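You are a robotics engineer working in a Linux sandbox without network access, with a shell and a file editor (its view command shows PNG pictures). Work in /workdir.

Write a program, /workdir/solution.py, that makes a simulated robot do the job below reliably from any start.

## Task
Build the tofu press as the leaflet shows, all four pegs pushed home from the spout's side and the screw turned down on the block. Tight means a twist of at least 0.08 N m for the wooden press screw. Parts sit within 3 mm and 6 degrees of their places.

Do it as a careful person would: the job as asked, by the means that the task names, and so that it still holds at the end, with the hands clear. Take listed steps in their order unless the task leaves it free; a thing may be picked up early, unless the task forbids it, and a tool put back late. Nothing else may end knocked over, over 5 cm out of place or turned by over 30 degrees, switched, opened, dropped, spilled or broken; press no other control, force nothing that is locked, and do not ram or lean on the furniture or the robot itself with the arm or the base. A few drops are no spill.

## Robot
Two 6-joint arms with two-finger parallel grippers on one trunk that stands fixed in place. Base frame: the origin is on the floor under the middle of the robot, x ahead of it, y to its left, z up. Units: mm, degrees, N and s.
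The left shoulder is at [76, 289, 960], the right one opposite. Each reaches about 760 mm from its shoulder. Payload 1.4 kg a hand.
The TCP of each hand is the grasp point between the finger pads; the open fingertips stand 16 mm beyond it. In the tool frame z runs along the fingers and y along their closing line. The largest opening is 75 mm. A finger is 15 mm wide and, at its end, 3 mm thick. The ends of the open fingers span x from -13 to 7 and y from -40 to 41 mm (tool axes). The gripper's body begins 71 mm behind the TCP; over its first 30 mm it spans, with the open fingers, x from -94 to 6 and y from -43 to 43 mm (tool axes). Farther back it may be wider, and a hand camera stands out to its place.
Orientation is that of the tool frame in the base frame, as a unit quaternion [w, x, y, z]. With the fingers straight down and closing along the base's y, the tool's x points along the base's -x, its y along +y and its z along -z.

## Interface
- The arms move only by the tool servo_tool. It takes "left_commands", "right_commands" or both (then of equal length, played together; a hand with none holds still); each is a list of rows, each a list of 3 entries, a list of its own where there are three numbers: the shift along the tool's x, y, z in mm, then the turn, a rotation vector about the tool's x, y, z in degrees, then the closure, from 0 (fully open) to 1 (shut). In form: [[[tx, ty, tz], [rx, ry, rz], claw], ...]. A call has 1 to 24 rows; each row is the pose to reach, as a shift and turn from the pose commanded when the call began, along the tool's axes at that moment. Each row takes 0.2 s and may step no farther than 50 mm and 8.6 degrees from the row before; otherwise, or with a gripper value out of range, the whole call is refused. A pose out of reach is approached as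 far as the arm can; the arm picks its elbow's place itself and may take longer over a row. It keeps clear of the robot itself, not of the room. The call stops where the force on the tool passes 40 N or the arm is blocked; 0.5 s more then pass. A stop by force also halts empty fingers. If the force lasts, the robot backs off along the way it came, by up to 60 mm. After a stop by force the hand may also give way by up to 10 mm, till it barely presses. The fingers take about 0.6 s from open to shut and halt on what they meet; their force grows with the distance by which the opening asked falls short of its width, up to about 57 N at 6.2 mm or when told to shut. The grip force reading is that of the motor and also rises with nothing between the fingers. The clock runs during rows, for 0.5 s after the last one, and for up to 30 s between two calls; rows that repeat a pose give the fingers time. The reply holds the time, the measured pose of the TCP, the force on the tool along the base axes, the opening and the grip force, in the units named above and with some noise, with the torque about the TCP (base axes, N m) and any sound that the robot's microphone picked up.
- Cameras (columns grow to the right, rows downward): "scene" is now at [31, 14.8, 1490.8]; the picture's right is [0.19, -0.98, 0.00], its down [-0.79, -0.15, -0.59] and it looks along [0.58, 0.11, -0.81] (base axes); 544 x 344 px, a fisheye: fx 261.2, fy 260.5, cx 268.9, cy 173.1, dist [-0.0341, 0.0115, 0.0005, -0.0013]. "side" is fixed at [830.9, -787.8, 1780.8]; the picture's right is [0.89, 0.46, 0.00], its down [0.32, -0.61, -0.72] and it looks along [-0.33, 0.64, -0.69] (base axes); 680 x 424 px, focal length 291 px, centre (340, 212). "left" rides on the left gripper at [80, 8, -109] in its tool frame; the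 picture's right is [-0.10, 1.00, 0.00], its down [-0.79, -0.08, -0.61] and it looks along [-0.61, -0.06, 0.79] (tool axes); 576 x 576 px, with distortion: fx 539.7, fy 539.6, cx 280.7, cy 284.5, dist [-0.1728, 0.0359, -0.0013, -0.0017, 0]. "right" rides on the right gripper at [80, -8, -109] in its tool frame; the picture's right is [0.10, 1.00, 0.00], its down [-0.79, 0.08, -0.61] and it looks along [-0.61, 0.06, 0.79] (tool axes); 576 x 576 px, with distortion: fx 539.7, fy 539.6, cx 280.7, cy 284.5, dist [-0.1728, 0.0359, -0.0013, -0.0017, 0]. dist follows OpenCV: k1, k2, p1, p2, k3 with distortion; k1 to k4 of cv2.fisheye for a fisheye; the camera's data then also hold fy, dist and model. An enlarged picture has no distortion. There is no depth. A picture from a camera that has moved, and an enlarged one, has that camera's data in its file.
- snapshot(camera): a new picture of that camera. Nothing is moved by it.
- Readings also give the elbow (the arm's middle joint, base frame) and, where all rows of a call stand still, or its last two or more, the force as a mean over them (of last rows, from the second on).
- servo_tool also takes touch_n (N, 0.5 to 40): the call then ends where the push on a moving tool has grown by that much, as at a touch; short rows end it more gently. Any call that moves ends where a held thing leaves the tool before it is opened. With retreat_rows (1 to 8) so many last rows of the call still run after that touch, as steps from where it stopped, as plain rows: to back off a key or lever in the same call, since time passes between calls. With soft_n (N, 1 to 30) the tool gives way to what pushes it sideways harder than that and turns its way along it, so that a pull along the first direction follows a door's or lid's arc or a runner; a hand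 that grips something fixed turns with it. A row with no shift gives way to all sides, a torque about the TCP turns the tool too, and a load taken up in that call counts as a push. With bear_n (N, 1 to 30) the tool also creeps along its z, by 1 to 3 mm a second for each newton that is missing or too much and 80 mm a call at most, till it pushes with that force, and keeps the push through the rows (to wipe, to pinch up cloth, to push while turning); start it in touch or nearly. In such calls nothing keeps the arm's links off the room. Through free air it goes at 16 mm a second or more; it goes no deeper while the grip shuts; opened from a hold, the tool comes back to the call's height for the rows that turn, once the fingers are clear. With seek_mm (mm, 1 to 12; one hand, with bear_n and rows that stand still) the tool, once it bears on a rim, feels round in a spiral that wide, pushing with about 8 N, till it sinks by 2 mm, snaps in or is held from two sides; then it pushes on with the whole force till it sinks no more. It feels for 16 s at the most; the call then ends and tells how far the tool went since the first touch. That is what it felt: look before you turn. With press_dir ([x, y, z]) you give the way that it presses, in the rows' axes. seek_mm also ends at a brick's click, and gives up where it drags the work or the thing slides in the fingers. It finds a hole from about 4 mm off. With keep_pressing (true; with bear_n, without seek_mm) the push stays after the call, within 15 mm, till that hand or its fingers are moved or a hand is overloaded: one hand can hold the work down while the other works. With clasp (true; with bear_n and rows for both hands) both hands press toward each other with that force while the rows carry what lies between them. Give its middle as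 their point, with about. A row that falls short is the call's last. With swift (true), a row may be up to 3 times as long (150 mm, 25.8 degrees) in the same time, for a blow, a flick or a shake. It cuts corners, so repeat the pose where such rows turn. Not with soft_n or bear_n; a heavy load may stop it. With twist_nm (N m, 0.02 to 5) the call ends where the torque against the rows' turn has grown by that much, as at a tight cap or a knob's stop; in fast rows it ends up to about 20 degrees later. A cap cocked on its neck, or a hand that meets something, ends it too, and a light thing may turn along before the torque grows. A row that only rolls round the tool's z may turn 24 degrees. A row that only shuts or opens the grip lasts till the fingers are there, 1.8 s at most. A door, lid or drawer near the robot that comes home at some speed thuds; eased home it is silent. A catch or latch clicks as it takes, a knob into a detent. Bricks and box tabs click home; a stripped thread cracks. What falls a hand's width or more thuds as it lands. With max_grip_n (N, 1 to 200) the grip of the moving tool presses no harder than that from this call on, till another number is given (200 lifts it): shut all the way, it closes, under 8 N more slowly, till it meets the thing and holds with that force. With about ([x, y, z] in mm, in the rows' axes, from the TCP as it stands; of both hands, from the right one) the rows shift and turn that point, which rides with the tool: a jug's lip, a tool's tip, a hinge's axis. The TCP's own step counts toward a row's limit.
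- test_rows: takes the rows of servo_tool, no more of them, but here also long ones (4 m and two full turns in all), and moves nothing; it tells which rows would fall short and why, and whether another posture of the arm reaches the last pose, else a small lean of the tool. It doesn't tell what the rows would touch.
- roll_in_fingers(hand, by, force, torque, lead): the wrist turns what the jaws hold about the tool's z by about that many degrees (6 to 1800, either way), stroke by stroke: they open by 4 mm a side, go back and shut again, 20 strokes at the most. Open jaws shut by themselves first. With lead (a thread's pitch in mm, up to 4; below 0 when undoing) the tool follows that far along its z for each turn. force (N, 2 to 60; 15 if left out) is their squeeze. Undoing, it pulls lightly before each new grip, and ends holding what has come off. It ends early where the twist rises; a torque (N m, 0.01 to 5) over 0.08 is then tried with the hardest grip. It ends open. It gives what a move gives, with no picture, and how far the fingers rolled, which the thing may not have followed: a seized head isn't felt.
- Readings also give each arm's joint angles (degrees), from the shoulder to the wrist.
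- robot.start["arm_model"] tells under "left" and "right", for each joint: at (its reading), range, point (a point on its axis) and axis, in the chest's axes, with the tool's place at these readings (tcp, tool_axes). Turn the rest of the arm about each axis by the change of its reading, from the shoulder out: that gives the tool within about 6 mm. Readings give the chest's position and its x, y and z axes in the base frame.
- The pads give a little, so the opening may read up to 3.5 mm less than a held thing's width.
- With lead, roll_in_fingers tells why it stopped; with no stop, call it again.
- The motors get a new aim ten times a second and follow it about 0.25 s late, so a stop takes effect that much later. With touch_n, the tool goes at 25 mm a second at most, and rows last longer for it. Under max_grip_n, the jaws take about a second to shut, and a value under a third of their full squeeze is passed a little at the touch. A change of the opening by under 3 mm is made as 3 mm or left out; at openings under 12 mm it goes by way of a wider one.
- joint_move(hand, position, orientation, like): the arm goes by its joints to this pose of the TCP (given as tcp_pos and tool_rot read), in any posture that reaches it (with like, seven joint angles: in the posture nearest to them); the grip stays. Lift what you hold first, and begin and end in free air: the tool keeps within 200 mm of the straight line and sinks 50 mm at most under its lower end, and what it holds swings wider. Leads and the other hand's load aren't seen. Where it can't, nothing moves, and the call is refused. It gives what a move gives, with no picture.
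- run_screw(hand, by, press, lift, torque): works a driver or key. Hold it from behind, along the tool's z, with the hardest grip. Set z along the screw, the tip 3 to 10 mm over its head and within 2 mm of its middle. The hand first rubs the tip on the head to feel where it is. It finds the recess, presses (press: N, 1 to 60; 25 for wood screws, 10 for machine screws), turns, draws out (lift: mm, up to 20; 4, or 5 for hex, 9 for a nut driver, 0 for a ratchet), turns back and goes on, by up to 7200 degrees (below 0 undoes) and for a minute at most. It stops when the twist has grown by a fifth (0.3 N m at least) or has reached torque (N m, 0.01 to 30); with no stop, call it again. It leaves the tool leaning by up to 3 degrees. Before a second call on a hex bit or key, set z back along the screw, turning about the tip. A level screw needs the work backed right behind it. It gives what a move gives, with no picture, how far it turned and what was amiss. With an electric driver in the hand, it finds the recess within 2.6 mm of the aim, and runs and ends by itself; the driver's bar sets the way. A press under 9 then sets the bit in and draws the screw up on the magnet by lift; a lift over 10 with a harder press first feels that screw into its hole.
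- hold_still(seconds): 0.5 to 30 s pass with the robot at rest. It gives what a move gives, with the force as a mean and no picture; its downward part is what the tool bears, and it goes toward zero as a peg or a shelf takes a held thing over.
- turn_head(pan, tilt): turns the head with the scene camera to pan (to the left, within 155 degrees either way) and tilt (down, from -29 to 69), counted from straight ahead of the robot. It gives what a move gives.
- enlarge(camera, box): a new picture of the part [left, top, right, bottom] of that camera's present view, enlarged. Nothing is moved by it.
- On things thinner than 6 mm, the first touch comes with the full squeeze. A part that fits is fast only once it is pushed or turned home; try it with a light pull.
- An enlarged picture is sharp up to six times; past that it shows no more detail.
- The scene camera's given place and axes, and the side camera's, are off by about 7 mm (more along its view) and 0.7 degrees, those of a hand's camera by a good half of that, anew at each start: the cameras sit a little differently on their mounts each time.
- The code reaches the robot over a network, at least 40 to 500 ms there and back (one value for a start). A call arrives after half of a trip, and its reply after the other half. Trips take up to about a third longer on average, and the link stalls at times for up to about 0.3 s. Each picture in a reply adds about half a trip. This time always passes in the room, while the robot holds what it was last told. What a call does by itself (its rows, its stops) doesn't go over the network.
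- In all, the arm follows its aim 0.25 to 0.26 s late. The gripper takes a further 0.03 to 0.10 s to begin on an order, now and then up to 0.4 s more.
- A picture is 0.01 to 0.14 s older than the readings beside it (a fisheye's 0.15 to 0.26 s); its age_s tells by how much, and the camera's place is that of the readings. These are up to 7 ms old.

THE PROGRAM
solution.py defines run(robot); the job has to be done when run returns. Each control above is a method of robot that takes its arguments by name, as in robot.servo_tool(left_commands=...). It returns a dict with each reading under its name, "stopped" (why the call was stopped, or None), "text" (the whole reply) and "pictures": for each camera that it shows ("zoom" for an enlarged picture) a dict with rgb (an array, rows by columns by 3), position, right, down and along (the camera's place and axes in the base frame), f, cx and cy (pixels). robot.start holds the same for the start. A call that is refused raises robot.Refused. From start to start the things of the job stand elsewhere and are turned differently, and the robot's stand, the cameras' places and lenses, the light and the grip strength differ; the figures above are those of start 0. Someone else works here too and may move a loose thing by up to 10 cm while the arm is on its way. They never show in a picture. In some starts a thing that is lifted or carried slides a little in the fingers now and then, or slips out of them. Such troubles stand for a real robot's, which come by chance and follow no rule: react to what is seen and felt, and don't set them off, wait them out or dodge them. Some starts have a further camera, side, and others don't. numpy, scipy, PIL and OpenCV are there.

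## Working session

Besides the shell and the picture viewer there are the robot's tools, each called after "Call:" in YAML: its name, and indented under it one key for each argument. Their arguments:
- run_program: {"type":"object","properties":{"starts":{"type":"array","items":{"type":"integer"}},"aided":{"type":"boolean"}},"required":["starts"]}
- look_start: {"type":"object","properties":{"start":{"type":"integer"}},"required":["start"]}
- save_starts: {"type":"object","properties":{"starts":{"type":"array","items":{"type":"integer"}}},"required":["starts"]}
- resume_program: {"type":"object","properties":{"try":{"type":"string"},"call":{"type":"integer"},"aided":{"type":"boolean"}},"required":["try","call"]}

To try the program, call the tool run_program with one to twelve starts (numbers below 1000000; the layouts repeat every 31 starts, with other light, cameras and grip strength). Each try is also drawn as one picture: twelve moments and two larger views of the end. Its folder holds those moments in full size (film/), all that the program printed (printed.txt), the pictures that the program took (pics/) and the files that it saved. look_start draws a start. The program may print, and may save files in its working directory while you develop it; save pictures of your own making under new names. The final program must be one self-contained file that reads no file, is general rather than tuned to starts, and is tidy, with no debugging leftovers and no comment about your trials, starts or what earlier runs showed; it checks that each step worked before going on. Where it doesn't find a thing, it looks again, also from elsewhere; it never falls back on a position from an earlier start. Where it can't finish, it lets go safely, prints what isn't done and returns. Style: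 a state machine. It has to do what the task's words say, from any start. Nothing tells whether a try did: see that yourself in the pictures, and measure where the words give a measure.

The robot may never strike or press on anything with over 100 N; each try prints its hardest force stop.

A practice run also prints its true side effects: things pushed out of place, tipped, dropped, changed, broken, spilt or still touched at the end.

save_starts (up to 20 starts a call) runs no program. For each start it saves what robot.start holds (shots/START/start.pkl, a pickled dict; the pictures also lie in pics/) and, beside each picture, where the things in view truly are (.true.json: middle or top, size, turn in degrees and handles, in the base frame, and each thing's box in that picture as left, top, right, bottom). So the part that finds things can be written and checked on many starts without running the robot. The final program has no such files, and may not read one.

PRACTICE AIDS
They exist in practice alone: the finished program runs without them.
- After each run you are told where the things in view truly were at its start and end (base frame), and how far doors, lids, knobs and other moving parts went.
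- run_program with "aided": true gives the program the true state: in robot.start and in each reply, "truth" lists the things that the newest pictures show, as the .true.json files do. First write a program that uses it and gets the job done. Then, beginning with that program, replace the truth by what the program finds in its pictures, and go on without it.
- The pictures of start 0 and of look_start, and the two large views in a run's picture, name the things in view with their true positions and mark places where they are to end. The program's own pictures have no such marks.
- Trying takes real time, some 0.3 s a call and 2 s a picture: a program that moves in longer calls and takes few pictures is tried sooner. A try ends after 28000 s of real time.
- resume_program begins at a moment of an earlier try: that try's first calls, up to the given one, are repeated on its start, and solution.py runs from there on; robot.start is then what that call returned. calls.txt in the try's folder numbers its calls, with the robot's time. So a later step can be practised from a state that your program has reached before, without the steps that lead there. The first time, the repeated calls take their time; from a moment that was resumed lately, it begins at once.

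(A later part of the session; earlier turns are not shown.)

```bash
cd /workdir && ls -la . src runs && wc -l src/*
```

```text
.:
total 46956
drwxr-xr-x  7 agent agent     4096 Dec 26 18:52 .
drwxr-xr-x 22 root  root      4096 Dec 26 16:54 ..
-rw-r--r--  1 agent agent      734 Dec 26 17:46 a1.py
-rw-r--r--  1 agent agent      524 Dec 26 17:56 a2.py
-rw-r--r--  1 agent agent     2759 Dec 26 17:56 a3.py
-rw-r--r--  1 agent agent     1624 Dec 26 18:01 a4.py
-rw-r--r--  1 agent agent     1341 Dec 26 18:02 a5.py
-rw-r--r--  1 agent agent     1024 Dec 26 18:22 a6.py
-rw-r--r--  1 agent agent      481 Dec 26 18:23 a7.py
-rw-r--r--  1 agent agent      867 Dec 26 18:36 a8.py
-rw-r--r--  1 agent agent     3578 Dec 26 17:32 bp.py
-rwxr-xr-x  1 agent agent       53 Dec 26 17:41 build.sh
-rw-r--r--  1 agent agent     1817 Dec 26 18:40 c1.py
-rw-r--r--  1 agent agent     1667 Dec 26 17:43 dbg.py
-rw-r--r--  1 agent agent 47782849 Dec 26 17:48 fing.pkl
-rw-r--r--  1 agent agent      994 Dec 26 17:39 fv.py
-rw-r--r--  1 agent agent      870 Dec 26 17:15 kin0.py
-rw-r--r--  1 agent agent      998 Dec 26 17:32 lg.py
-rw-r--r--  1 agent agent      442 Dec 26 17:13 mont.py
-rw-r--r--  1 agent agent     2149 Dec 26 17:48 mounts.pkl
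-rw-r--r--  1 agent agent     1035 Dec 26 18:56 o1.txt
-rw-r--r--  1 agent agent     1277 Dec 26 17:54 o2.txt
-rw-r--r--  1 agent agent      690 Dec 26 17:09 ov.py
drwxr-xr-x  2 agent agent     4096 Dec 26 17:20 pics
-rw-r--r--  1 agent agent      124 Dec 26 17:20 pk2png.py
-rw-r--r--  1 agent agent    80292 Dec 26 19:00 prog.py
drwxr-xr-x 31 agent agent     4096 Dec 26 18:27 runs
-rw-r--r--  1 agent agent     1052 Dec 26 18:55 s1.py
-rw-r--r--  1 agent agent      458 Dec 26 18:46 s2.py
drwxr-xr-x 22 agent agent     4096 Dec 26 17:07 shots
-rw-r--r--  1 agent agent    41504 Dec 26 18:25 solution.py
drwxr-xr-x  2 agent agent     4096 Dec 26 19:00 src
drwxr-xr-x  3 agent agent     4096 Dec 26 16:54 start0
-rw-r--r--  1 agent agent      645 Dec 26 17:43 t1.py
-rw-r--r--  1 agent agent     1156 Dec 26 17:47 t2.py
-rw-r--r--  1 agent agent     3739 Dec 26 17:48 t3.py
-rw-r--r--  1 agent agent     2740 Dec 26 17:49 t4.py
-rw-r--r--  1 agent agent      524 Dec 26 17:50 t5.py
-rw-r--r--  1 agent agent     5192 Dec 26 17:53 t6.py
-rw-r--r--  1 agent agent      326 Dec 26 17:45 v1.py
-rw-r--r--  1 agent agent      736 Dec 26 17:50 v2.py
-rw-r--r--  1 agent agent      359 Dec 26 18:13 v3.py
-rw-r--r--  1 agent agent     3106 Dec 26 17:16 xl.py

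runs:
total 124
drwxr-xr-x 31 agent agent 4096 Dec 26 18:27 .
drwxr-xr-x  7 agent agent 4096 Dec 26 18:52 ..
drwxr-xr-x  4 agent agent 4096 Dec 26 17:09 002_start0
drwxr-xr-x  4 agent agent 4096 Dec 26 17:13 003_start0
drwxr-xr-x  4 agent agent 4096 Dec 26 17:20 004_start0
drwxr-xr-x  4 agent agent 4096 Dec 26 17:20 004_start4
drwxr-xr-x  4 agent agent 4096 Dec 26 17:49 005_start1
drwxr-xr-x  4 agent agent 4096 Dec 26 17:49 005_start10
drwxr-xr-x  4 agent agent 4096 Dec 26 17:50 005_start11
drwxr-xr-x  4 agent agent 4096 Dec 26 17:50 005_start13
drwxr-xr-x  4 agent agent 4096 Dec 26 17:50 005_start15
drwxr-xr-x  4 agent agent 4096 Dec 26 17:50 005_start16
drwxr-xr-x  4 agent agent 4096 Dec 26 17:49 005_start3
drwxr-xr-x  4 agent agent 4096 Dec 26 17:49 005_start4
drwxr-xr-x  4 agent agent 4096 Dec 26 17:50 005_start6
drwxr-xr-x  4 agent agent 4096 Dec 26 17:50 005_start7
drwxr-xr-x  4 agent agent 4096 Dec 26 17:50 005_start8
drwxr-xr-x  4 agent agent 4096 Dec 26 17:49 005_start9
drwxr-xr-x  4 agent agent 4096 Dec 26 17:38 006_start13
drwxr-xr-x  4 agent agent 4096 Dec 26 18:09 007_start1
drwxr-xr-x  4 agent agent 4096 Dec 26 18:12 007_start3
drwxr-xr-x  4 agent agent 4096 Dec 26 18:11 007_start4
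drwxr-xr-x  4 agent agent 4096 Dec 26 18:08 007_start6
drwxr-xr-x  4 agent agent 4096 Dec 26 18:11 007_start8
drwxr-xr-x  4 agent agent 4096 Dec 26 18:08 007_start9
drwxr-xr-x  4 agent agent 4096 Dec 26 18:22 008_start1
drwxr-xr-x  4 agent agent 4096 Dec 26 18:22 008_start4
drwxr-xr-x  4 agent agent 4096 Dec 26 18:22 008_start6
drwxr-xr-x  4 agent agent 4096 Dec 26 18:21 008_start8
drwxr-xr-x  4 agent agent 4096 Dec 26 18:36 009_start1
drwxr-xr-x  4 agent agent 4096 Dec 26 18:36 009_start4

src:
total 148
drwxr-xr-x 2 agent agent  4096 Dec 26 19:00 .
drwxr-xr-x 7 agent agent  4096 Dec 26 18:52 ..
-rw-r--r-- 1 agent agent  9778 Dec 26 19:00 10_geometry.py
-rw-r--r-- 1 agent agent  9554 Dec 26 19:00 20_parts.py
-rw-r--r-- 1 agent agent 17231 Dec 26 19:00 30_belief.py
-rw-r--r-- 1 agent agent 12524 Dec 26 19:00 40_arm.py
-rw-r--r-- 1 agent agent 10202 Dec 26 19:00 50_survey.py
-rw-r--r-- 1 agent agent  8659 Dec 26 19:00 55_world.py
-rw-r--r-- 1 agent agent 12344 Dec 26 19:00 60_plan.py
-rw-r--r-- 1 agent agent  1017 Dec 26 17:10 e1.py
-rw-r--r-- 1 agent agent  3060 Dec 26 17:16 e2.py
-rw-r--r-- 1 agent agent  3791 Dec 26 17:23 e3.py
-rw-r--r-- 1 agent agent  2181 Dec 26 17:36 e4.py
-rw-r--r-- 1 agent agent  1872 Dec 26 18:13 e5.py
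-rw-r--r-- 1 agent agent  1840 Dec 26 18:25 e6.py
-rw-r--r-- 1 agent agent  1322 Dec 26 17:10 x_base.py
-rw-r--r-- 1 agent agent  1784 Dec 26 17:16 x_kin.py
-rw-r--r-- 1 agent agent   798 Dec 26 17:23 x_log.py
-rw-r--r-- 1 agent agent  1115 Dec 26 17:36 x_y.py
  233 src/10_geometry.py
  161 src/20_parts.py
  347 src/30_belief.py
  260 src/40_arm.py
  173 src/50_survey.py
  164 src/55_world.py
  203 src/60_plan.py
   22 src/e1.py
   48 src/e2.py
   68 src/e3.py
   36 src/e4.py
   38 src/e5.py
   39 src/e6.py
   25 src/x_base.py
   31 src/x_kin.py
   12 src/x_log.py
   21 src/x_y.py
 1881 total
```

```bash
cd /workdir && cat src/10_geometry.py src/20_parts.py
```

```text
import collections
import functools
import itertools

import cv2
import numpy as np
from scipy.spatial.transform import Rotation

cv2.setNumThreads(1)
EYE = np.eye(3)
EX, EY, EZ = EYE


# ---------------------------------------------------------------- rigid motions

def vec(*values):
    return np.array(values, float)


def unit(v):
    return v / np.maximum(np.linalg.norm(v, axis=-1, keepdims=True), 1e-9)


def turn(v):
    """Rotation matrix of a rotation vector in degrees."""
    return cv2.Rodrigues(np.radians(np.asarray(v, float)))[0]


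def turn_of(R):
    """Rotation vector, in degrees, of a rotation matrix."""
    return np.degrees(Rotation.from_matrix(R[..., :3, :3]).as_rotvec())


def frame(p=(0, 0, 0), R=EYE):
    T = np.eye(4)
    T[:3, :3], T[:3, 3] = R, p
    return T


def inverse(T):
    return frame(-T[:3, :3].T @ T[:3, 3], T[:3, :3].T)


def carry(T, points):
    return points @ T[:3, :3].T + T[:3, 3]


def shifted(T, v):
    return frame(T[:3, 3] + v, T[:3, :3])


def turned(T, v, pivot=None):
    pivot = T[:3, 3] if pivot is None else pivot
    R = turn(v)
    return frame(pivot + R @ (T[:3, 3] - pivot), R @ T[:3, :3])


def gap(a, b):
    """Shift and turn that lead from pose a to pose b."""
    return b[:3, 3] - a[:3, 3], turn_of(b[:3, :3] @ a[:3, :3].T)


def between(a, b, share):
    shift, rot = gap(a, b)
    return shifted(turned(a, rot * share), shift * share)


def skew(v):
    return np.array([[0, -v[2], v[1]], [v[2], 0, -v[0]], [-v[1], v[0], 0.0]])


def heading(v):
    return np.degrees(np.arctan2(v[1], v[0]))


def length(v):
    return float(np.linalg.norm(v))


# ---------------------------------------------------------------- shapes

def box(x, y, z):
    """Corners of a box; a single number stands for a span about zero."""
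    return np.array([(-s, s) if np.isscalar(s) else sorted(s) for s in (x, y, z)], float).T


class Shape:
    """Boxes less cut-out boxes, with round rods and the rims of drilled holes.

    A rod is (axis, start point, length, radius at the start, radius at the end);
    a rim is (axis, centre, radius, sign of the face's normal).
    """
    STEP = 1.5

    def __init__(self, tint, add=(), cut=(), rods=(), rims=(), rounding=0.0):
        self.tint, self.rods, self.rounding = tint, rods, rounding
        self.boxes = np.zeros((0, 2, 3))
        rows = self._carve(np.array(add), np.array(cut).reshape(-1, 2, 3)) if add else []
        for axis, centre, radius, sign in rims:
            rows.append(self._circle(axis, centre, radius, sign, -1))
        self.hull = list(self.boxes)
        for axis, start, size, r0, r1 in rods:
            end = start + EYE[axis] * size
            for point, radius, sign in ((start, r0, -1), (end, r1, 1)):
                if not any(a == axis and length(s + EYE[a] * n * (sign < 0) - point) < 0.1
                           and abs((q1 if sign < 0 else q0) - radius) < 0.1 for a, s, n, q0, q1 in rods):
                    rows.append(self._circle(axis, point, radius, sign, 1))
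            side = (1 - EYE[axis]) * max(r0, r1)
            self.hull.append(np.array([start - side, end + side]))
        self.hull = np.array(self.hull)
        self.lo, self.hi = self.hull[:, 0].min(0), self.hull[:, 1].max(0)
        self.corners = np.array(list(itertools.product(*zip(self.lo, self.hi))))
        self.edges = np.vstack(rows)

    @staticmethod
    def _rows(points, tangent, first, second, convex):
        """Edge samples: point, tangent, both faces' normals, convexity, running number."""
        rows = np.zeros((len(points), 14))
        rows[:, 0:3], rows[:, 3:6], rows[:, 6:9], rows[:, 9:12] = points, tangent, first, second
        rows[:, 12], rows[:, 13] = convex, np.arange(len(points))
        return rows

    def _circle(self, axis, centre, radius, sign, outward):
        angle = np.linspace(0, 2 * np.pi, int(2 * np.pi * radius / self.STEP), endpoint=False)[:, None]
        radial = np.cos(angle) * EYE[(axis + 1) % 3] + np.sin(angle) * EYE[(axis + 2) % 3]
        return self._rows(centre + radius * radial, np.cross(EYE[axis], radial), sign * EYE[axis], outward * radial, 1)

    def _carve(self, add, cut):
        grid = [np.unique(np.concatenate([add[:, :, a].ravel(), cut[:, :, a].ravel()])) for a in range(3)]
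        middles = np.stack(np.meshgrid(*[(g[1:] + g[:-1]) / 2 for g in grid], indexing="ij"), -1)[..., None, :]
        full = (((middles > add[:, 0]) & (middles < add[:, 1])).all(-1).any(-1)
                & ~((middles > cut[:, 0]) & (middles < cut[:, 1])).all(-1).any(-1))
        todo, boxes = full.copy(), []
        while todo.any():
            lo = np.argwhere(todo)[0]
            hi = lo + 1
            for a in (1, 0, 2):
                for end, step in ((hi, 1), (lo, -1)):
                    while 0 <= end[a] + step <= full.shape[a]:
                        end[a] += step
                        if not full[tuple(map(slice, lo, hi))].all():
                            end[a] -= step
                            break
            todo[tuple(map(slice, lo, hi))] = False
            boxes.append([[grid[a][end[a]] for a in range(3)] for end in (lo, hi)])
        self.boxes = np.array(boxes)
        rows, padded = [], np.pad(full, 1)
        for a in range(3):
            b, c = (a + 1) % 3, (a + 2) % 3
            cells = padded.transpose(a, b, c)[1:-1]
            for j, k in itertools.product(range(len(grid[b])), range(len(grid[c]))):
                around = cells[:, j:j + 2, k:k + 2].reshape(-1, 4)
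                for code, run in itertools.groupby(range(len(around)), lambda i: tuple(around[i])):
                    run = list(run)
                    if sum(code) not in (1, 3):
                        continue
                    convex = sum(code) == 1
                    odd, sign = code.index(convex), -1 if convex else 1
                    along = np.arange(grid[a][run[0]] + 1 + self.rounding,
                                      grid[a][run[-1] + 1] - 0.99 - self.rounding, self.STEP)
                    points = along[:, None] * EYE[a] + grid[b][j] * EYE[b] + grid[c][k] * EYE[c]
                    rows.append(self._rows(points, EYE[a], sign * (odd // 2 * 2 - 1) * EYE[b],
                                           sign * (odd % 2 * 2 - 1) * EYE[c], convex))
        return rows

    def outline(self, eye):
        """Edge samples that face an eye given in the shape's frame; column 12 then marks outline edges."""
        rows = self.edges
        sight = unit(eye - rows[:, :3])
        first, second = (sight * rows[:, 6:9]).sum(1), (sight * rows[:, 9:12]).sum(1)
        convex = rows[:, 12] > 0
        crease = np.minimum(first, second) > 0.06
        keep = np.where(convex, np.maximum(first, second) > 0.06, crease)
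        if self.rounding:
            keep &= ~crease
        rows = rows[keep]
        rows[:, 12] = ~crease[keep]
        parts = [rows]
        for axis, start, size, r0, r1 in self.rods:
            away = (eye - start) * (1 - EYE[axis])
            if length(away) < 1.5 * max(r0, r1):
                continue
            share = np.arange(0.75, size, self.STEP)[:, None] / size
            cosine = (r0 + r1) / 2 / length(away)
            for sign in (-1, 1):
                normal = unit(away) * cosine + sign * np.sqrt(1 - cosine ** 2) * np.cross(EYE[axis], unit(away))
                points = start + share * size * EYE[axis] + (r0 + share * (r1 - r0)) * normal
                parts.append(self._rows(points, unit(size * EYE[axis] + (r1 - r0) * normal), normal, normal, 1))
        return np.vstack(parts)

    def hides(self, eye, points):
        """Which of the points this shape hides from the eye, all in the shape's frame."""
        rays = (points - eye).astype(np.float32)
        rays[np.abs(rays) < 1e-6] = 1e-6
        hidden = np.zeros(len(points), bool)
        near = np.flatnonzero(pierced(np.array([[self.lo, self.hi]]) - eye, rays))
        rays = rays[near]
        if len(self.boxes):
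            hidden[near] = pierced(self.boxes - eye, rays)
        for axis, start, size, r0, r1 in self.rods:
            flat, offset = rays * (1 - EYE[axis]), (eye - start) * (1 - EYE[axis])
            a, b = (flat * flat).sum(1), flat @ offset
            root = b * b - a * (offset @ offset - (min(r0, r1) - 0.2) ** 2)
            spread = np.sqrt(np.maximum(root, 0))
            ends = (start[axis] + vec(0, size)[:, None] - eye[axis]) / rays[:, axis]
            enter, leave = np.maximum((-b - spread) / a, ends.min(0)), np.minimum((-b + spread) / a, ends.max(0))
            hidden[near] |= (root > 0) & (enter < leave) & (enter < 1) & (leave > 0)
        return hidden

    def distance(self, points):
        """Distance of points from the shape's solid, below zero inside."""
        best = np.full(len(points), np.inf)
        for lo, hi in self.boxes:
            best = np.minimum(best, outside(np.maximum(lo - points, points - hi)))
        for axis, start, size, r0, r1 in self.rods:
            offset = points - start
            radial = np.linalg.norm(offset * (1 - EYE[axis]), axis=1) - max(r0, r1)
            best = np.minimum(best, outside(np.c_[radial, np.maximum(-offset[:, axis], offset[:, axis] - size)]))
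        return best


def outside(excess):
    return np.sqrt((np.maximum(excess, 0) ** 2).sum(1)) + np.minimum(excess.max(1), 0)


def pierced(boxes, rays):
    """Which rays from the origin meet one of the boxes before their end."""
    enter, leave = np.float32(0), np.float32(1)
    for a in range(3):
        slope = 1 / rays[:, a, None]
        t0, t1 = slope * boxes[:, 0, a].astype(np.float32), slope * boxes[:, 1, a].astype(np.float32)
        enter, leave = np.maximum(enter, np.minimum(t0, t1)), np.minimum(leave, np.maximum(t0, t1))
    return (enter < leave).any(1)


# ---------------------------------------------------------------- the kit
# Each part's frame has z up as it sits in the finished press, x away from the spout
# and y along the base. A peg's x runs from its head to its tip.

BOTH = (-1, 1)
GROOVE_X, SLOT_Y, SOCKET_Y = 46.0, 71.0, 125.0

BASE = Shape(
    "honey",
    add=[box(85, 155, (0, 26)), box((-108, -85), 13, (6, 19))]
    + [box(20.7, (s * 100.3, s * 149.7), (26, 59)) for s in BOTH],
    cut=[box((s * 39.3, s * 52.7), 95.7, (18, 26)) for s in BOTH]
    + [box(10.7, (s * 107.3, s * 142.7), (18, 59)) for s in BOTH] + [box((-108, 30), 6, (12, 26))],
    rims=[(0, vec(-20.7, s * SOCKET_Y, 43), 4.6, -1) for s in BOTH])
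LONG_BOARD = Shape(
    "pale", add=[box(6, 95, (0, 68))], cut=[box(6, (s * 64.3, s * 77.7), (37, 68)) for s in BOTH],
    rims=[(0, vec(6 * s, y, z), 1.7, s) for s in BOTH for y in (-45, -15, 15, 45) for z in (26.3, 46.3)])
END_BOARD = Shape(
    "pale", add=[box(70, 6, (0, 60))], cut=[box((s * 39.3, s * 52.7), 6, (0, 30)) for s in BOTH],
    rims=[(1, vec(x, 6 * s, z), 1.7, s) for s in BOTH for x in (-20, 0, 20) for z in (18.2, 38.2)])
GRATE = Shape("brown", add=[box(39, 64, (0, 16))], cut=[box((s * 7, s * 27), 50, (0, 16)) for s in BOTH])
LID = Shape("pale", add=[box(39, 64, (0, 12)), box(10, 45, (12, 50))],
            rods=[(2, vec(0, 0, 50), 6, 5, 5), (2, vec(0, 0, 56), 3, 5, 3.5)])
BLOCK = Shape("red", rods=[(2, vec(0, 0, 0), 26, 22.6, 22.6)])
UPRIGHT = Shape("brown", add=[box(10, 17, (0, 109)), box(10, 11, (109, 158))],
                rims=[(0, vec(10 * s, 0, z), 4.7, s) for s in BOTH for z in (25, 136)])
BEAM = Shape("brown", add=[box(21, 150, (0, 22))], cut=[box(10.7, (s * 113.3, s * 136.7), (0, 22)) for s in BOTH],
             rims=[(2, vec(0, 0, 11 + 11 * s), 9.4, s) for s in BOTH])
PEG = Shape("red", rods=[(0, vec(0.5, 0, 0), 19.5, 8.6, 8.6), (0, vec(20, 0, 0), 44, 4.1, 4.1),
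                         (0, vec(64, 0, 0), 6, 4.1, 2.7)])
SCREW = Shape("red", add=[box(8.5, 28.5, (44, 64))], rounding=2.0,
              rods=[(2, vec(0, 0, 0), 4, 6, 8), (2, vec(0, 0, 4), 40, 8, 8)])

TRAY = ([box(165, 132.5, (0, 7))] + [box((s * 160.5, s * 165), 132.5, (7, 10)) for s in BOTH]
        + [box(165, (s * 128, s * 132.5), (7, 10)) for s in BOTH])
RACKS = [(x, 42.3 + s * 25) for x in (-30, 25) for s in BOTH] + [(x, s * 50 - 3) for x in (80, 135) for s in BOTH]
LEFT_TRAY = Shape(
    "green", add=TRAY + [box((-125, -89), (-105.5, -69.5), (7, 26.3)), box((-98, -88), (-45, 119), (7, 11.1))]
    + [box((x + s * 7.7, x + s * 15), (y - 9, y + 9), (7, 21)) for x, y in RACKS for s in BOTH],
    rims=[(2, vec(-107, -87.4, 26.3), 9.8, 1)])
RIGHT_TRAY = Shape("green", add=TRAY)
LEAFLET = Shape("paper", add=[box((108 + 0.2 * z, 300), 235, (z, z + 75)) for z in range(0, 300, 75)])


class Finger(Shape):
    """A wedge whose pad is the plane y = 0 and which thickens toward one side."""
    PROFILE = np.array([(-52, -92, 24.0), (-42, -69, 20.3), (-31, -49, 15.8), (-10, -27, 7.5), (3, -16, 5.2), (16, -5, 2.6)])
    OUTLINE = np.array([(6.95, 22.87, -48.05), (6.9, 15.34, -29.98), (6.78, 7.61, -11.28), (6.52, 4.52, 6.94),
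                        (6.84, 2.6, 16.09), (6.19, 0.03, 15.93), (-4.15, 0.01, 15.92), (-16.35, 0.05, 2.72),
                        (-26.76, 0.72, -8.88), (-43.4, 1.86, -27.2)])

    def __init__(self, side):
        z, back, thick = self.PROFILE.T
        levels = np.linspace(z[0], z[-1], 13)
        add = [box((np.interp(a, z, back), 7), (0, side * np.interp(a, z, thick)), (a, b))
               for a, b in zip(levels, levels[1:])]
        super().__init__("finger", add + [box((-94, 9), (0, side * 25), (-71, z[0]))])
        line, rows = self.OUTLINE * (1, side, 1), []
        for a, b in zip(line, line[1:]):
            share = np.arange(0.75, length(b - a), self.STEP)[:, None] / length(b - a)
            outward = unit(np.cross(b - a, a - vec(80, 0, -109))) * side
            rows.append(self._rows(a + share * (b - a), unit(b - a), outward, outward, 1))
        self.edges = np.vstack(rows)

    def outline(self, eye):
        return self.edges.copy()


FINGERS = [Finger(side) for side in BOTH]
PALM = Shape("finger", add=[box((-94, 11), 60, (-110, -60))])
CUFF = Shape("finger", rods=[(2, vec(-44, 0, -250), 160, 34, 34)], add=[box((50, 105), 30, (-140, -90))])
LIMB = Shape("finger", rods=[(2, vec(0, 0, -35), 330, 42, 42)])


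@functools.lru_cache(64)
def hand_balls(width):
    """Balls (centre and radius, in the tool's frame) that stand for a hand with this opening."""
    z, back, thick = Finger.PROFILE.T
    balls = []
    for level in (14.7, 10, 5, 0, -6, -13, -21, -30, -40):
        rear, radius = np.interp(level, z, back), np.interp(level, z, thick) / 2
        for x in np.linspace(rear + radius, 7 - radius, int((7 - rear) / (5 + radius)) + 2):
            balls += [(x, s * (width / 2 + radius), level, radius) for s in BOTH]
    balls += [(x, s * (width / 2 + 11), -60, 15) for x in (-84, -62, -42, -22, -2) for s in BOTH]
    balls += [(x, y, -84, 18) for x in (-82, -56, -30, -5) for y in (-32, 0, 32)]
    balls += [(-44, 0, level, 40) for level in (-115, -150, -185, -220)]
    return np.array(balls + [(20, 0, -115, 26), (50, 0, -120, 28), (86, -12, -118, 30), (86, 12, -118, 30)])


class Kind:
    """A shape with its weight, the axes that may be up when it rests, its symmetry and the places to grip it.

    A pinch is (point, closing axis, width); the hand may come to it from any side that the part leaves free.
    """

    def __init__(self, name, shape, ups=(EZ,), spin=(2, 1), weight=0.0, pinches=(), yaws=range(0, 360, 10)):
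        self.name, self.shape, self.weight, self.pinches = name, shape, weight, pinches
        self.centre = (shape.lo + shape.hi) / 2
        axis, count = spin
        self.turns = np.array([turned(np.eye(4), EYE[axis] * 360 * k / count, self.centre) for k in range(count)])
        self.attitudes = []
        for up, yaw in itertools.product(ups, yaws):
            R = turn(yaw * EZ) @ turn(90 * np.cross(up, EZ) + 180 * EX * (up[2] < 0))
            twins = (R @ self.turns[:, :3, :3])[:, None]
            if not self.attitudes or np.abs(twins - self.attitudes).max((2, 3)).min() > 0.14 * (count > 2) + 1e-3:
                self.attitudes.append(R)
        self.balls = self._fill(shape)

    @staticmethod
    def _fill(shape):
        """Balls that stand for the part: large ones inside it, and points along its edges."""
        grid = np.stack(np.meshgrid(*[np.linspace(a + 4, b - 4, int((b - a) / 9) + 2) for a, b in zip(shape.lo, shape.hi)]), -1)
        inner = np.c_[grid.reshape(-1, 3), -shape.distance(grid.reshape(-1, 3))]
        inner, rim = inner[inner[:, 3] > 3], shape.edges[shape.edges[:, 13] % 7 == 0, :3]
        return np.vstack([inner[::len(inner) // 60 + 1], np.c_[rim, np.zeros(len(rim))]])

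    def resting(self, R, spot):
        """The pose in which the part rests in this attitude with its middle over a spot."""
        low = ((self.shape.corners - self.centre) @ R[2]).min()
        return frame(spot - low * EZ - R @ self.centre, R)

    def steady(self, R):
        """Whether the part may be left in this attitude."""
        return self.name in ("long board", "end board", "upright", "beam") and R[2, 2] > -0.5 or R[2] @ self.attitudes[0][2] > 0.9

    def grips(self):
        """Tool poses in the part's frame, with the width and the drawback of each."""
        poses, widths, costs = [], [], []
        for point, axis, width in self.pinches:
            balls = hand_balls(width + 7)
            for sign, angle, depth in itertools.product(BOTH, range(0, 360, 10), (0, 6, 11)):
                along = turn(EYE[axis] * angle)[:, (axis + 1) % 3]
                T = frame(point - depth * along, np.c_[np.cross(sign * EYE[axis], along), sign * EYE[axis], along])
                if all((self.shape.distance(carry(T, balls[:, :3] - back * EZ)) - balls[:, 3]).min() > 1 for back in (0, 12, 25)):
                    poses.append(T)
                    widths.append(width)
                    costs.append(0.12 * depth + 0.015 * length(point - self.centre) + 5 * (width > 60))
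        return np.array(poses), np.array(widths), np.array(costs)


SQUARE = range(-24, 25, 3)
KINDS = [
    Kind("left tray", LEFT_TRAY, yaws=SQUARE),
    Kind("right tray", RIGHT_TRAY, yaws=SQUARE),
    Kind("base", BASE, pinches=[(vec(-99, 0, 12.5), 1, 26)], yaws=SQUARE),
    Kind("beam", BEAM, (EZ, EX), (2, 2), 1.7, [(vec(0, y, 12), 0, 42) for y in (0, 25)] + [(vec(0, 25, 11), 2, 22)]),
    Kind("grate", GRATE, (EZ,), (2, 2), 0.8, [(vec(0, y, 8), 0, 14) for y in (0, 14)] + [(vec(0, 57, 8), 1, 14)]),
    Kind("upright", UPRIGHT, (EX, EY, EZ), (2, 2), 0.6,
         [(vec(0, 0, z), 1, 34) for z in (60, 85)] + [(vec(0, 0, z), 0, 20) for z in (65, 95)]),
    Kind("lid", LID, (EZ,), (2, 2), 1.2, [(vec(0, y, 36), 0, 20) for y in (0, 20)]),
    Kind("long board", LONG_BOARD, (EZ, EX, -EZ), (2, 2), 0.9,
         [(vec(0, 86.35, 55), 1, 17.3), (vec(0, 0, 52), 0, 12), (vec(0, 35, 52), 0, 12), (vec(0, 0, 34), 2, 68)]),
    Kind("end board", END_BOARD, (EZ, EY, -EZ), (2, 2), 0.55,
         [(vec(x, 0, 46), 1, 12) for x in (0, 18)] + [(vec(61.35, 0, 12), 0, 17.3), (vec(0, 0, 30), 2, 60)]),
    Kind("screw", SCREW, (EX, EZ, -EZ), (2, 2), 0.2, [(vec(0, 0, 54), 1, 57), (vec(0, 0, 54), 0, 17)]),
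    Kind("block", BLOCK, (EZ,), (2, 18), 0.3, [(vec(0, 0, 14), 0, 45.2)]),
    Kind("peg", PEG, (EZ, EX), (0, 24), 0.05, [(vec(10, 0, 0), 1, 16)])]
KIND = {kind.name: kind for kind in KINDS}
```

```bash
cd /workdir && cat src/30_belief.py
```

```text
# ---------------------------------------------------------------- what is known, and how well

class Node:
    """A frame with six uncertain numbers: a shift (mm) and a turn (degrees) in its parent's axes."""

    def __init__(self, belief, name, pose, parent=None, shape=None):
        self.belief, self.name, self.pose, self.parent, self.shape = belief, name, pose, parent, shape
        self.slot = belief.add(self)

    def world(self):
        return self.pose if self.parent is None else self.parent.world() @ self.pose

    def chain(self):
        return [self] + ([] if self.parent is None else self.parent.chain())

    def twist(self, origin):
        """Motion about an origin (mm, radians, world axes) for each of the node's six numbers."""
        axes = EYE if self.parent is None else self.parent.world()[:3, :3]
        spin = np.radians(1) * axes
        return np.block([[axes, skew(self.world()[:3, 3] - origin) @ spin], [0 * EYE, spin]])

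    def nudge(self, step):
        self.pose = shifted(turned(self.pose, step[3:]), step[:3])

    @property
    def state(self):
        return self.pose

    @state.setter
    def state(self, pose):
        self.pose = pose

    def fade(self, share, doubt):
        """Forget part of what is known of a frame that strays about its parent by this much."""
        cov = self.belief.cov
        self.pose = between(np.eye(4), self.pose, share)
        cov[self.slot] *= share
        cov[:, self.slot] *= share
        self.loosen(np.sqrt(1 - share ** 2) * doubt)

    def put(self, pose, doubt, parent=None):
        """Start anew from a world pose, with these standard deviations."""
        self.parent = parent
        self.pose = pose if parent is None else inverse(parent.world()) @ pose
        self.belief.cov[self.slot], self.belief.cov[:, self.slot] = 0, 0
        self.loosen(doubt)

    def loosen(self, doubt):
        self.belief.cov[self.slot, self.slot] += np.square(doubt)


class Fixture(Node):
    """A body whose pose on its parent is not in doubt."""

    def __init__(self, shape, parent, pose=np.eye(4)):
        self.shape, self.parent, self.pose = shape, parent, pose

    def chain(self):
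        return self.parent.chain()


class Belief:
    """One Kalman filter over the poses of the arms, the cameras and the parts."""

    def __init__(self):
        self.nodes, self.cov = [], np.zeros((0, 0))

    def add(self, node):
        self.nodes.append(node)
        self.cov = np.pad(self.cov, (0, 6))
        slot = np.arange(len(self.cov) - 6, len(self.cov))
        self.cov[slot, slot] = 1e-6
        return slot

    def save(self):
        return [node.state for node in self.nodes], self.cov.copy()

    def restore(self, saved):
        for node, state in zip(self.nodes, saved[0]):
            node.state = state
        self.cov = saved[1].copy()

    def nudge(self, step):
        for node in self.nodes:
            if step[node.slot].any():
                node.nudge(step[node.slot])

    def relative(self, node, other, origin):
        """How a node moves against another, about an origin, for each number of the state."""
        rows = np.zeros((6, len(self.cov)))
        for sign, end in ((1, node), (-1, other)):
            for link in ([] if end is None else end.chain()):
                rows[:, link.slot] += sign * link.twist(origin)
        return rows

    def doubt(self, node, other, point):
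        """Standard deviations (mm along the world's axes) of a point of one node against another."""
        rows = self.relative(node, other, point)[:3]
        return np.sqrt(np.diag(rows @ self.cov @ rows.T))

    def gain(self, information):
        """Covariance after measurements with this information matrix."""
        cov = np.linalg.solve(np.eye(len(self.cov)) + self.cov @ information, self.cov)
        return (cov + cov.T) / 2


# ---------------------------------------------------------------- pictures

def camera_pose(data):
    axes = np.c_[data["right"], data["down"], data["along"]]
    return frame(data["position"], Rotation.from_matrix(axes).as_matrix())


def sample(image, x, y):
    shape = x.shape
    x, y = (a.astype(np.float32).reshape(shape[0], -1) for a in (x, y))
    values = cv2.remap(image, x, y, cv2.INTER_LINEAR, borderMode=cv2.BORDER_REPLICATE)
    return values.reshape(shape + image.shape[2:])


class Picture:
    """An undistorted picture, with maps of its wooden colour and of its edges."""
    COARSE = 3

    def __init__(self, data, eye):
        self.eye, self.f, self.centre = eye, data["f"], vec(data["cx"], data["cy"]) - 0.5
        self.rgb = cv2.GaussianBlur(data["rgb"].astype(np.float32), (0, 0), 0.8)
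        self.size = vec(*self.rgb.shape[1::-1])
        red, green, blue = cv2.split(cv2.GaussianBlur(self.rgb, (0, 0), 1.0))
        self.warmth = (red - 0.5 * green - 0.5 * blue) / (red + green + blue + 20)
        self.wood = np.clip((self.warmth - 0.015) / 0.04, 0, 1)
        self.noise = float(np.median(np.linalg.norm(self.rgb[2::6, ::6] - self.rgb[:-2:6, ::6], axis=2)))
        self.maps = None

    def project(self, points):
        eye = self.eye.world()
        local = (points - eye[:3, 3]) @ eye[:3, :3]
        depth = np.maximum(local[..., 2:], 1.0)
        return self.centre + self.f * local[..., :2] / depth, depth[..., 0]

    def holds(self, pixels, margin=4):
        return ((pixels > margin) & (pixels < self.size - 1 - margin)).all(-1)

    def oriented(self):
        """Shrunk maps: edge strength for eight directions, then the wooden colour."""
        if self.maps is None:
            scale = 1 / self.COARSE
            small = cv2.resize(self.rgb, None, fx=scale, fy=scale, interpolation=cv2.INTER_AREA)
            gx, gy = cv2.Sobel(small, -1, 1, 0, scale=0.25), cv2.Sobel(small, -1, 0, 1, scale=0.25)
            xx, xy, yy = (gx * gx).sum(2), (gx * gy).sum(2), (gy * gy).sum(2)
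            norm = xx + yy + (0.16 * small.mean(2)) ** 2 + (2 * self.noise) ** 2 + 4
            maps = []
            for angle in np.arange(8) * np.pi / 4:
                aligned = np.maximum(np.float32(np.cos(angle)) * (xx - yy) + np.float32(2 * np.sin(angle)) * xy, 0)
                strength = (aligned / norm) ** 2
                maps.append(cv2.GaussianBlur(strength, (0, 0), 0.7) - 0.7 * cv2.blur(strength, (11, 11)))
            maps.append(cv2.resize(self.wood, small.shape[1::-1], interpolation=cv2.INTER_AREA))
            self.maps = np.array(maps, np.float32)
        return self.maps

    def edges_near(self, marks, reach):
        """Offsets along each mark's normal at which the picture has edges, and how likely each is the mark's."""
        steps = np.arange(-reach - 2, reach + 3.0)
        x, y = (marks.pixel[:, k, None] + marks.normal[:, k, None] * steps for k in (0, 1))
        dx, dy = -2 * marks.normal[:, 1:], 2 * marks.normal[:, :1]
        profile = (sample(self.rgb, x, y) + sample(self.rgb, x + dx, y + dy) + sample(self.rgb, x - dx, y - dy)) / 3
        rise = profile[:, 2:] - profile[:, :-2]
        slope = np.sqrt(np.einsum("ijk,ijk->ij", rise, rise))
        before, here, after = slope[:, :-2], slope[:, 1:-1], slope[:, 2:]
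        peak = (here > before) & (here >= after)
        offsets = steps[2:-2] + 0.5 * (before - after) / np.minimum(before - 2 * here + after, -1e-3) * peak
        weight = peak * here ** 2 / (here ** 2 + (0.06 * profile[:, 2:-2, 1]) ** 2 + (1.8 * self.noise) ** 2 + 1)
        wood = sample(self.wood, x, y)
        match = np.where(marks.wooden[:, None], wood, 1 - wood)
        light = profile.sum(2)
        darker = np.clip((0.8 * light[:, 4:] - light[:, :-4]) / (0.2 * light[:, 4:] + 1), 0, 1)
        weight *= 0.1 + 0.9 * np.where(marks.dark[:, None], darker, match[:, :-4])
        weight *= np.where(marks.outline[:, None], 1, 0.1 + 0.9 * match[:, 4:])
        weight *= self.holds(np.stack([x[:, 2:-2], y[:, 2:-2]], -1), 2)
        best = np.argsort(-weight, axis=1)[:, :4]
        return np.take_along_axis(offsets, best, 1), np.take_along_axis(weight, best, 1)


class Marks:
    """Points on the model's edges that a picture should show."""
    SPACING = 7.0

    def __init__(self, picture, bodies, covers, margin=4):
        self.picture, self.bodies = picture, bodies
        self.origin = picture.eye.world()[:3, 3]
        poses = {body: body.world() for body in [*bodies, *covers]}
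        poses = {body: T for body, T in poses.items() if self._in_view(carry(T, body.shape.corners), margin)}
        blocks = [np.zeros((0, 12))]
        for index, body in enumerate(bodies):
            if body in poses:
                blocks.append(self._of_body(index, body, poses[body], margin))
        rows = np.vstack(blocks)
        lifted = rows[:, 0:3] + 0.25 * rows[:, 6:9]
        for body, T in poses.items():
            back = inverse(T)
            hidden = body.shape.hides(carry(back, self.origin), carry(back, lifted))
            if body.shape.tint == "finger" and body in bodies:
                hidden &= rows[:, 11] != bodies.index(body)
            rows, lifted = rows[~hidden], lifted[~hidden]
        self.point, self.outline, self.wooden = rows[:, 0:3], rows[:, 9] > 0, rows[:, 10] > 0
        self.owner = rows[:, 11].astype(int)
        self.dark = np.array([body.shape.tint == "finger" for body in bodies], bool)[self.owner]
        self.pixel, self.depth = picture.project(self.point)
        along = unit(picture.project(self.point + 0.1 * rows[:, 3:6])[0] - self.pixel)
        self.normal = np.c_[-along[:, 1], along[:, 0]]
        outward = picture.project(self.point + 0.1 * rows[:, 6:9])[0] - self.pixel
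        self.normal *= np.where((outward * self.normal).sum(1) < 0, -1, 1)[:, None]

    def _in_view(self, corners, margin):
        pixels, depth = self.picture.project(corners)
        return depth.max() > 20 and (pixels.max(0) > margin).all() and (pixels.min(0) < self.picture.size - margin).all()

    def _of_body(self, index, body, T, margin):
        rows = body.shape.outline(carry(inverse(T), self.origin))
        points, tangents = carry(T, rows[:, 0:3]), rows[:, 3:6] @ T[:3, :3].T
        pixels, depth = self.picture.project(points)
        pitch = np.linalg.norm(self.picture.project(points + Shape.STEP * tangents)[0] - pixels, axis=1)
        stride = np.maximum(np.round(self.SPACING / np.maximum(pitch, 0.1)), 1)
        keep = (rows[:, 13] % stride == stride // 2) & (depth > 30) & self.picture.holds(pixels, margin)
        outward = (rows[:, 6:9] + rows[:, 9:12]) @ T[:3, :3].T
        wooden = body.shape.tint not in ("green", "finger")
        return np.c_[points, tangents, outward, rows[:, 12], np.tile([wooden, index], (len(rows), 1))][keep]

    def response(self, belief, direction, chosen=slice(None)):
        """Pixels that each mark moves along a direction for each number of the state."""
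        picture, point, owner = self.picture, self.point[chosen], self.owner[chosen]
        slant = (direction * (self.pixel[chosen] - picture.centre)).sum(1) / picture.f
        gradient = np.c_[direction, -slant] @ picture.eye.world()[:3, :3].T * (picture.f / self.depth[chosen, None])
        local = np.c_[gradient, np.cross(point - self.origin, gradient)]
        rows = np.zeros((len(point), len(belief.cov)))
        for index in np.unique(owner):
            own = owner == index
            rows[own] = local[own] @ belief.relative(self.bodies[index], picture.eye, self.origin)
        return rows


class Fit:
    """Fits the belief to the edges in one picture."""
    PIXEL = 2.5

    def __init__(self, belief, picture, bodies, covers=()):
        self.belief, self.picture, self.bodies, self.covers = belief, picture, list(bodies), covers
        self.moved = np.zeros(len(belief.cov))
        self.after = belief.cov
        self.score, self.count, self.spread = {}, {}, 0.0

    def _solve(self, rows, weight, residual):
        """The further step of the state that weighs these residuals against what was known before."""
        used = np.flatnonzero(np.abs(rows).sum(0) > 1e-9)
        rows, cov = rows[:, used], self.belief.cov
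        information = rows.T @ (rows * weight[:, None])
        mixing = np.linalg.inv(np.eye(len(used)) + information @ cov[np.ix_(used, used)])
        spread = cov[:, used] @ mixing
        self.after = cov - spread @ information @ cov[used]
        return spread @ (rows.T @ (weight * residual) + information @ self.moved[used]) - self.moved

    def _apply(self, step):
        self.belief.nudge(step)
        self.moved += step

    def jump(self, rng):
        """Start from a random state that the belief allows."""
        values, axes = np.linalg.eigh(self.belief.cov)
        self._apply(axes @ (np.sqrt(np.maximum(values, 0)) * rng.normal(size=len(values))))

    def search(self, group, least=5.0):
        """Slide and roll a group's marks over the picture, as far as they are in doubt, to where they fit best."""
        marks = Marks(self.picture, self.bodies, self.covers, margin=-10)
        chosen = np.flatnonzero(np.isin(marks.owner, [self.bodies.index(body) for body in group]))
        if len(chosen) < 12:
            return
        chosen = chosen[::len(chosen) // 260 + 1]
        pixel, normal = marks.pixel[chosen], marks.normal[chosen]
        arm = pixel - pixel.mean(0)
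        radius = np.sqrt((arm ** 2).sum(1).mean())
        swirl = np.c_[-arm[:, 1], arm[:, 0]] / radius
        across, down = (marks.response(self.belief, np.tile(e, (len(chosen), 1)), chosen) for e in np.eye(2))
        modes = np.array([across.mean(0), down.mean(0), (swirl[:, 0] @ across + swirl[:, 1] @ down) / len(chosen)])
        cov = modes @ self.after @ modes.T + np.diag([least ** 2, least ** 2, 1.0])
        self.spread = max(self.spread, np.sqrt(cov.diagonal().max()))
        cell, maps = self.picture.COARSE, self.picture.oriented()
        span = np.minimum(np.ceil(2.8 * np.sqrt(np.diag(cov)[:2]) / cell), 40).astype(int)
        pad = span.max() + 30
        maps = np.pad(maps, ((0, 0), (pad, pad), (pad, pad)))
        maps[8, :pad], maps[8, -pad:], maps[8, :, :pad], maps[8, :, -pad:] = 0.6, 0.6, 0.6, 0.6
        windows = np.lib.stride_tricks.sliding_window_view(maps, (2 * span[1] + 1, 2 * span[0] + 1), (1, 2))
        shifts = np.stack(np.meshgrid(*[np.arange(-s, s + 1.0) * cell for s in span]), -1)
        layer = np.round(np.arctan2(normal[:, 1], normal[:, 0]) * 8 / np.pi).astype(int) % 8
        sign = np.where(marks.wooden[chosen], 1, -1).astype(np.float32)
        turns = min(int(2.5 * np.sqrt(cov[2, 2]) / 4), 7)
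        best = (-np.inf, None)
        for roll in np.arange(-turns, turns + 1) * 4.0:
            spot = pixel + roll * swirl
            on, inside = ((np.round((p + 0.5) / cell - 0.5).astype(int) + pad - span) for p in (spot, spot - 4 * normal))
            score = windows[layer, on[:, 1], on[:, 0]].mean(0)
            score += 0.3 * np.tensordot(sign, windows[8, inside[:, 1], inside[:, 0]], 1) / len(sign)
            offset = np.dstack([shifts, np.full(score.shape, roll)])
            score -= 0.006 * np.einsum("ijk,kl,ijl->ij", offset, np.linalg.inv(cov), offset)
            if score.max() > best[0]:
                best = (score.max(), offset.reshape(-1, 3)[score.argmax()])
        self._hold(modes, best[1])

    def _hold(self, modes, offset):
        cov = self.after
        gain = cov @ modes.T @ np.linalg.inv(modes @ cov @ modes.T + np.diag([1.0, 1.0, 4.0]))
        self._apply(gain @ offset)
        self.after = cov - gain @ modes @ cov

    def refine(self, widths):
        """Pull the marks onto the edges near them, with ever narrower windows (pixels)."""
        for width in widths:
            marks = Marks(self.picture, self.bodies, self.covers)
            if len(marks.point) < 6:
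                self.after, self.score, self.count = self.belief.cov, {}, {}
                return
            offsets, likely = self.picture.edges_near(marks, int(2.5 * width + 1))
            rows = marks.response(self.belief, marks.normal)
            step = np.zeros(len(self.moved))
            for narrow in (1.0, 0.8, 0.65):
                share = likely * np.exp(-0.5 * ((offsets - (rows @ step)[:, None]) / (width * narrow)) ** 2)
                total = share.sum(1)
                residual = (share * offsets).sum(1) / (total + 1e-9)
                step = self._solve(rows, total / (total + 0.15) / self.PIXEL ** 2, residual)
            self._apply(step)
        near = (likely * np.exp(-0.5 * ((offsets - (rows @ step)[:, None]) / 1.3) ** 2)).max(1)
        for index, body in enumerate(self.bodies):
            self.count[body] = int((marks.owner == index).sum())
            self.score[body] = float(near[marks.owner == index].mean()) if self.count[body] else 0.0

    def total(self):
        count = sum(self.count.values())
        return sum(self.score[body] * self.count[body] for body in self.count) / max(count, 1)

    def merit(self, singles):
        """The total, in which some bodies count as much as all the others."""
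        scores = [self.score[body] for body in singles if self.count.get(body, 0) >= 10]
        return (self.total() + min(scores + [self.total()])) / 2

    def keep(self):
        self.belief.cov = (self.after + self.after.T) / 2
```

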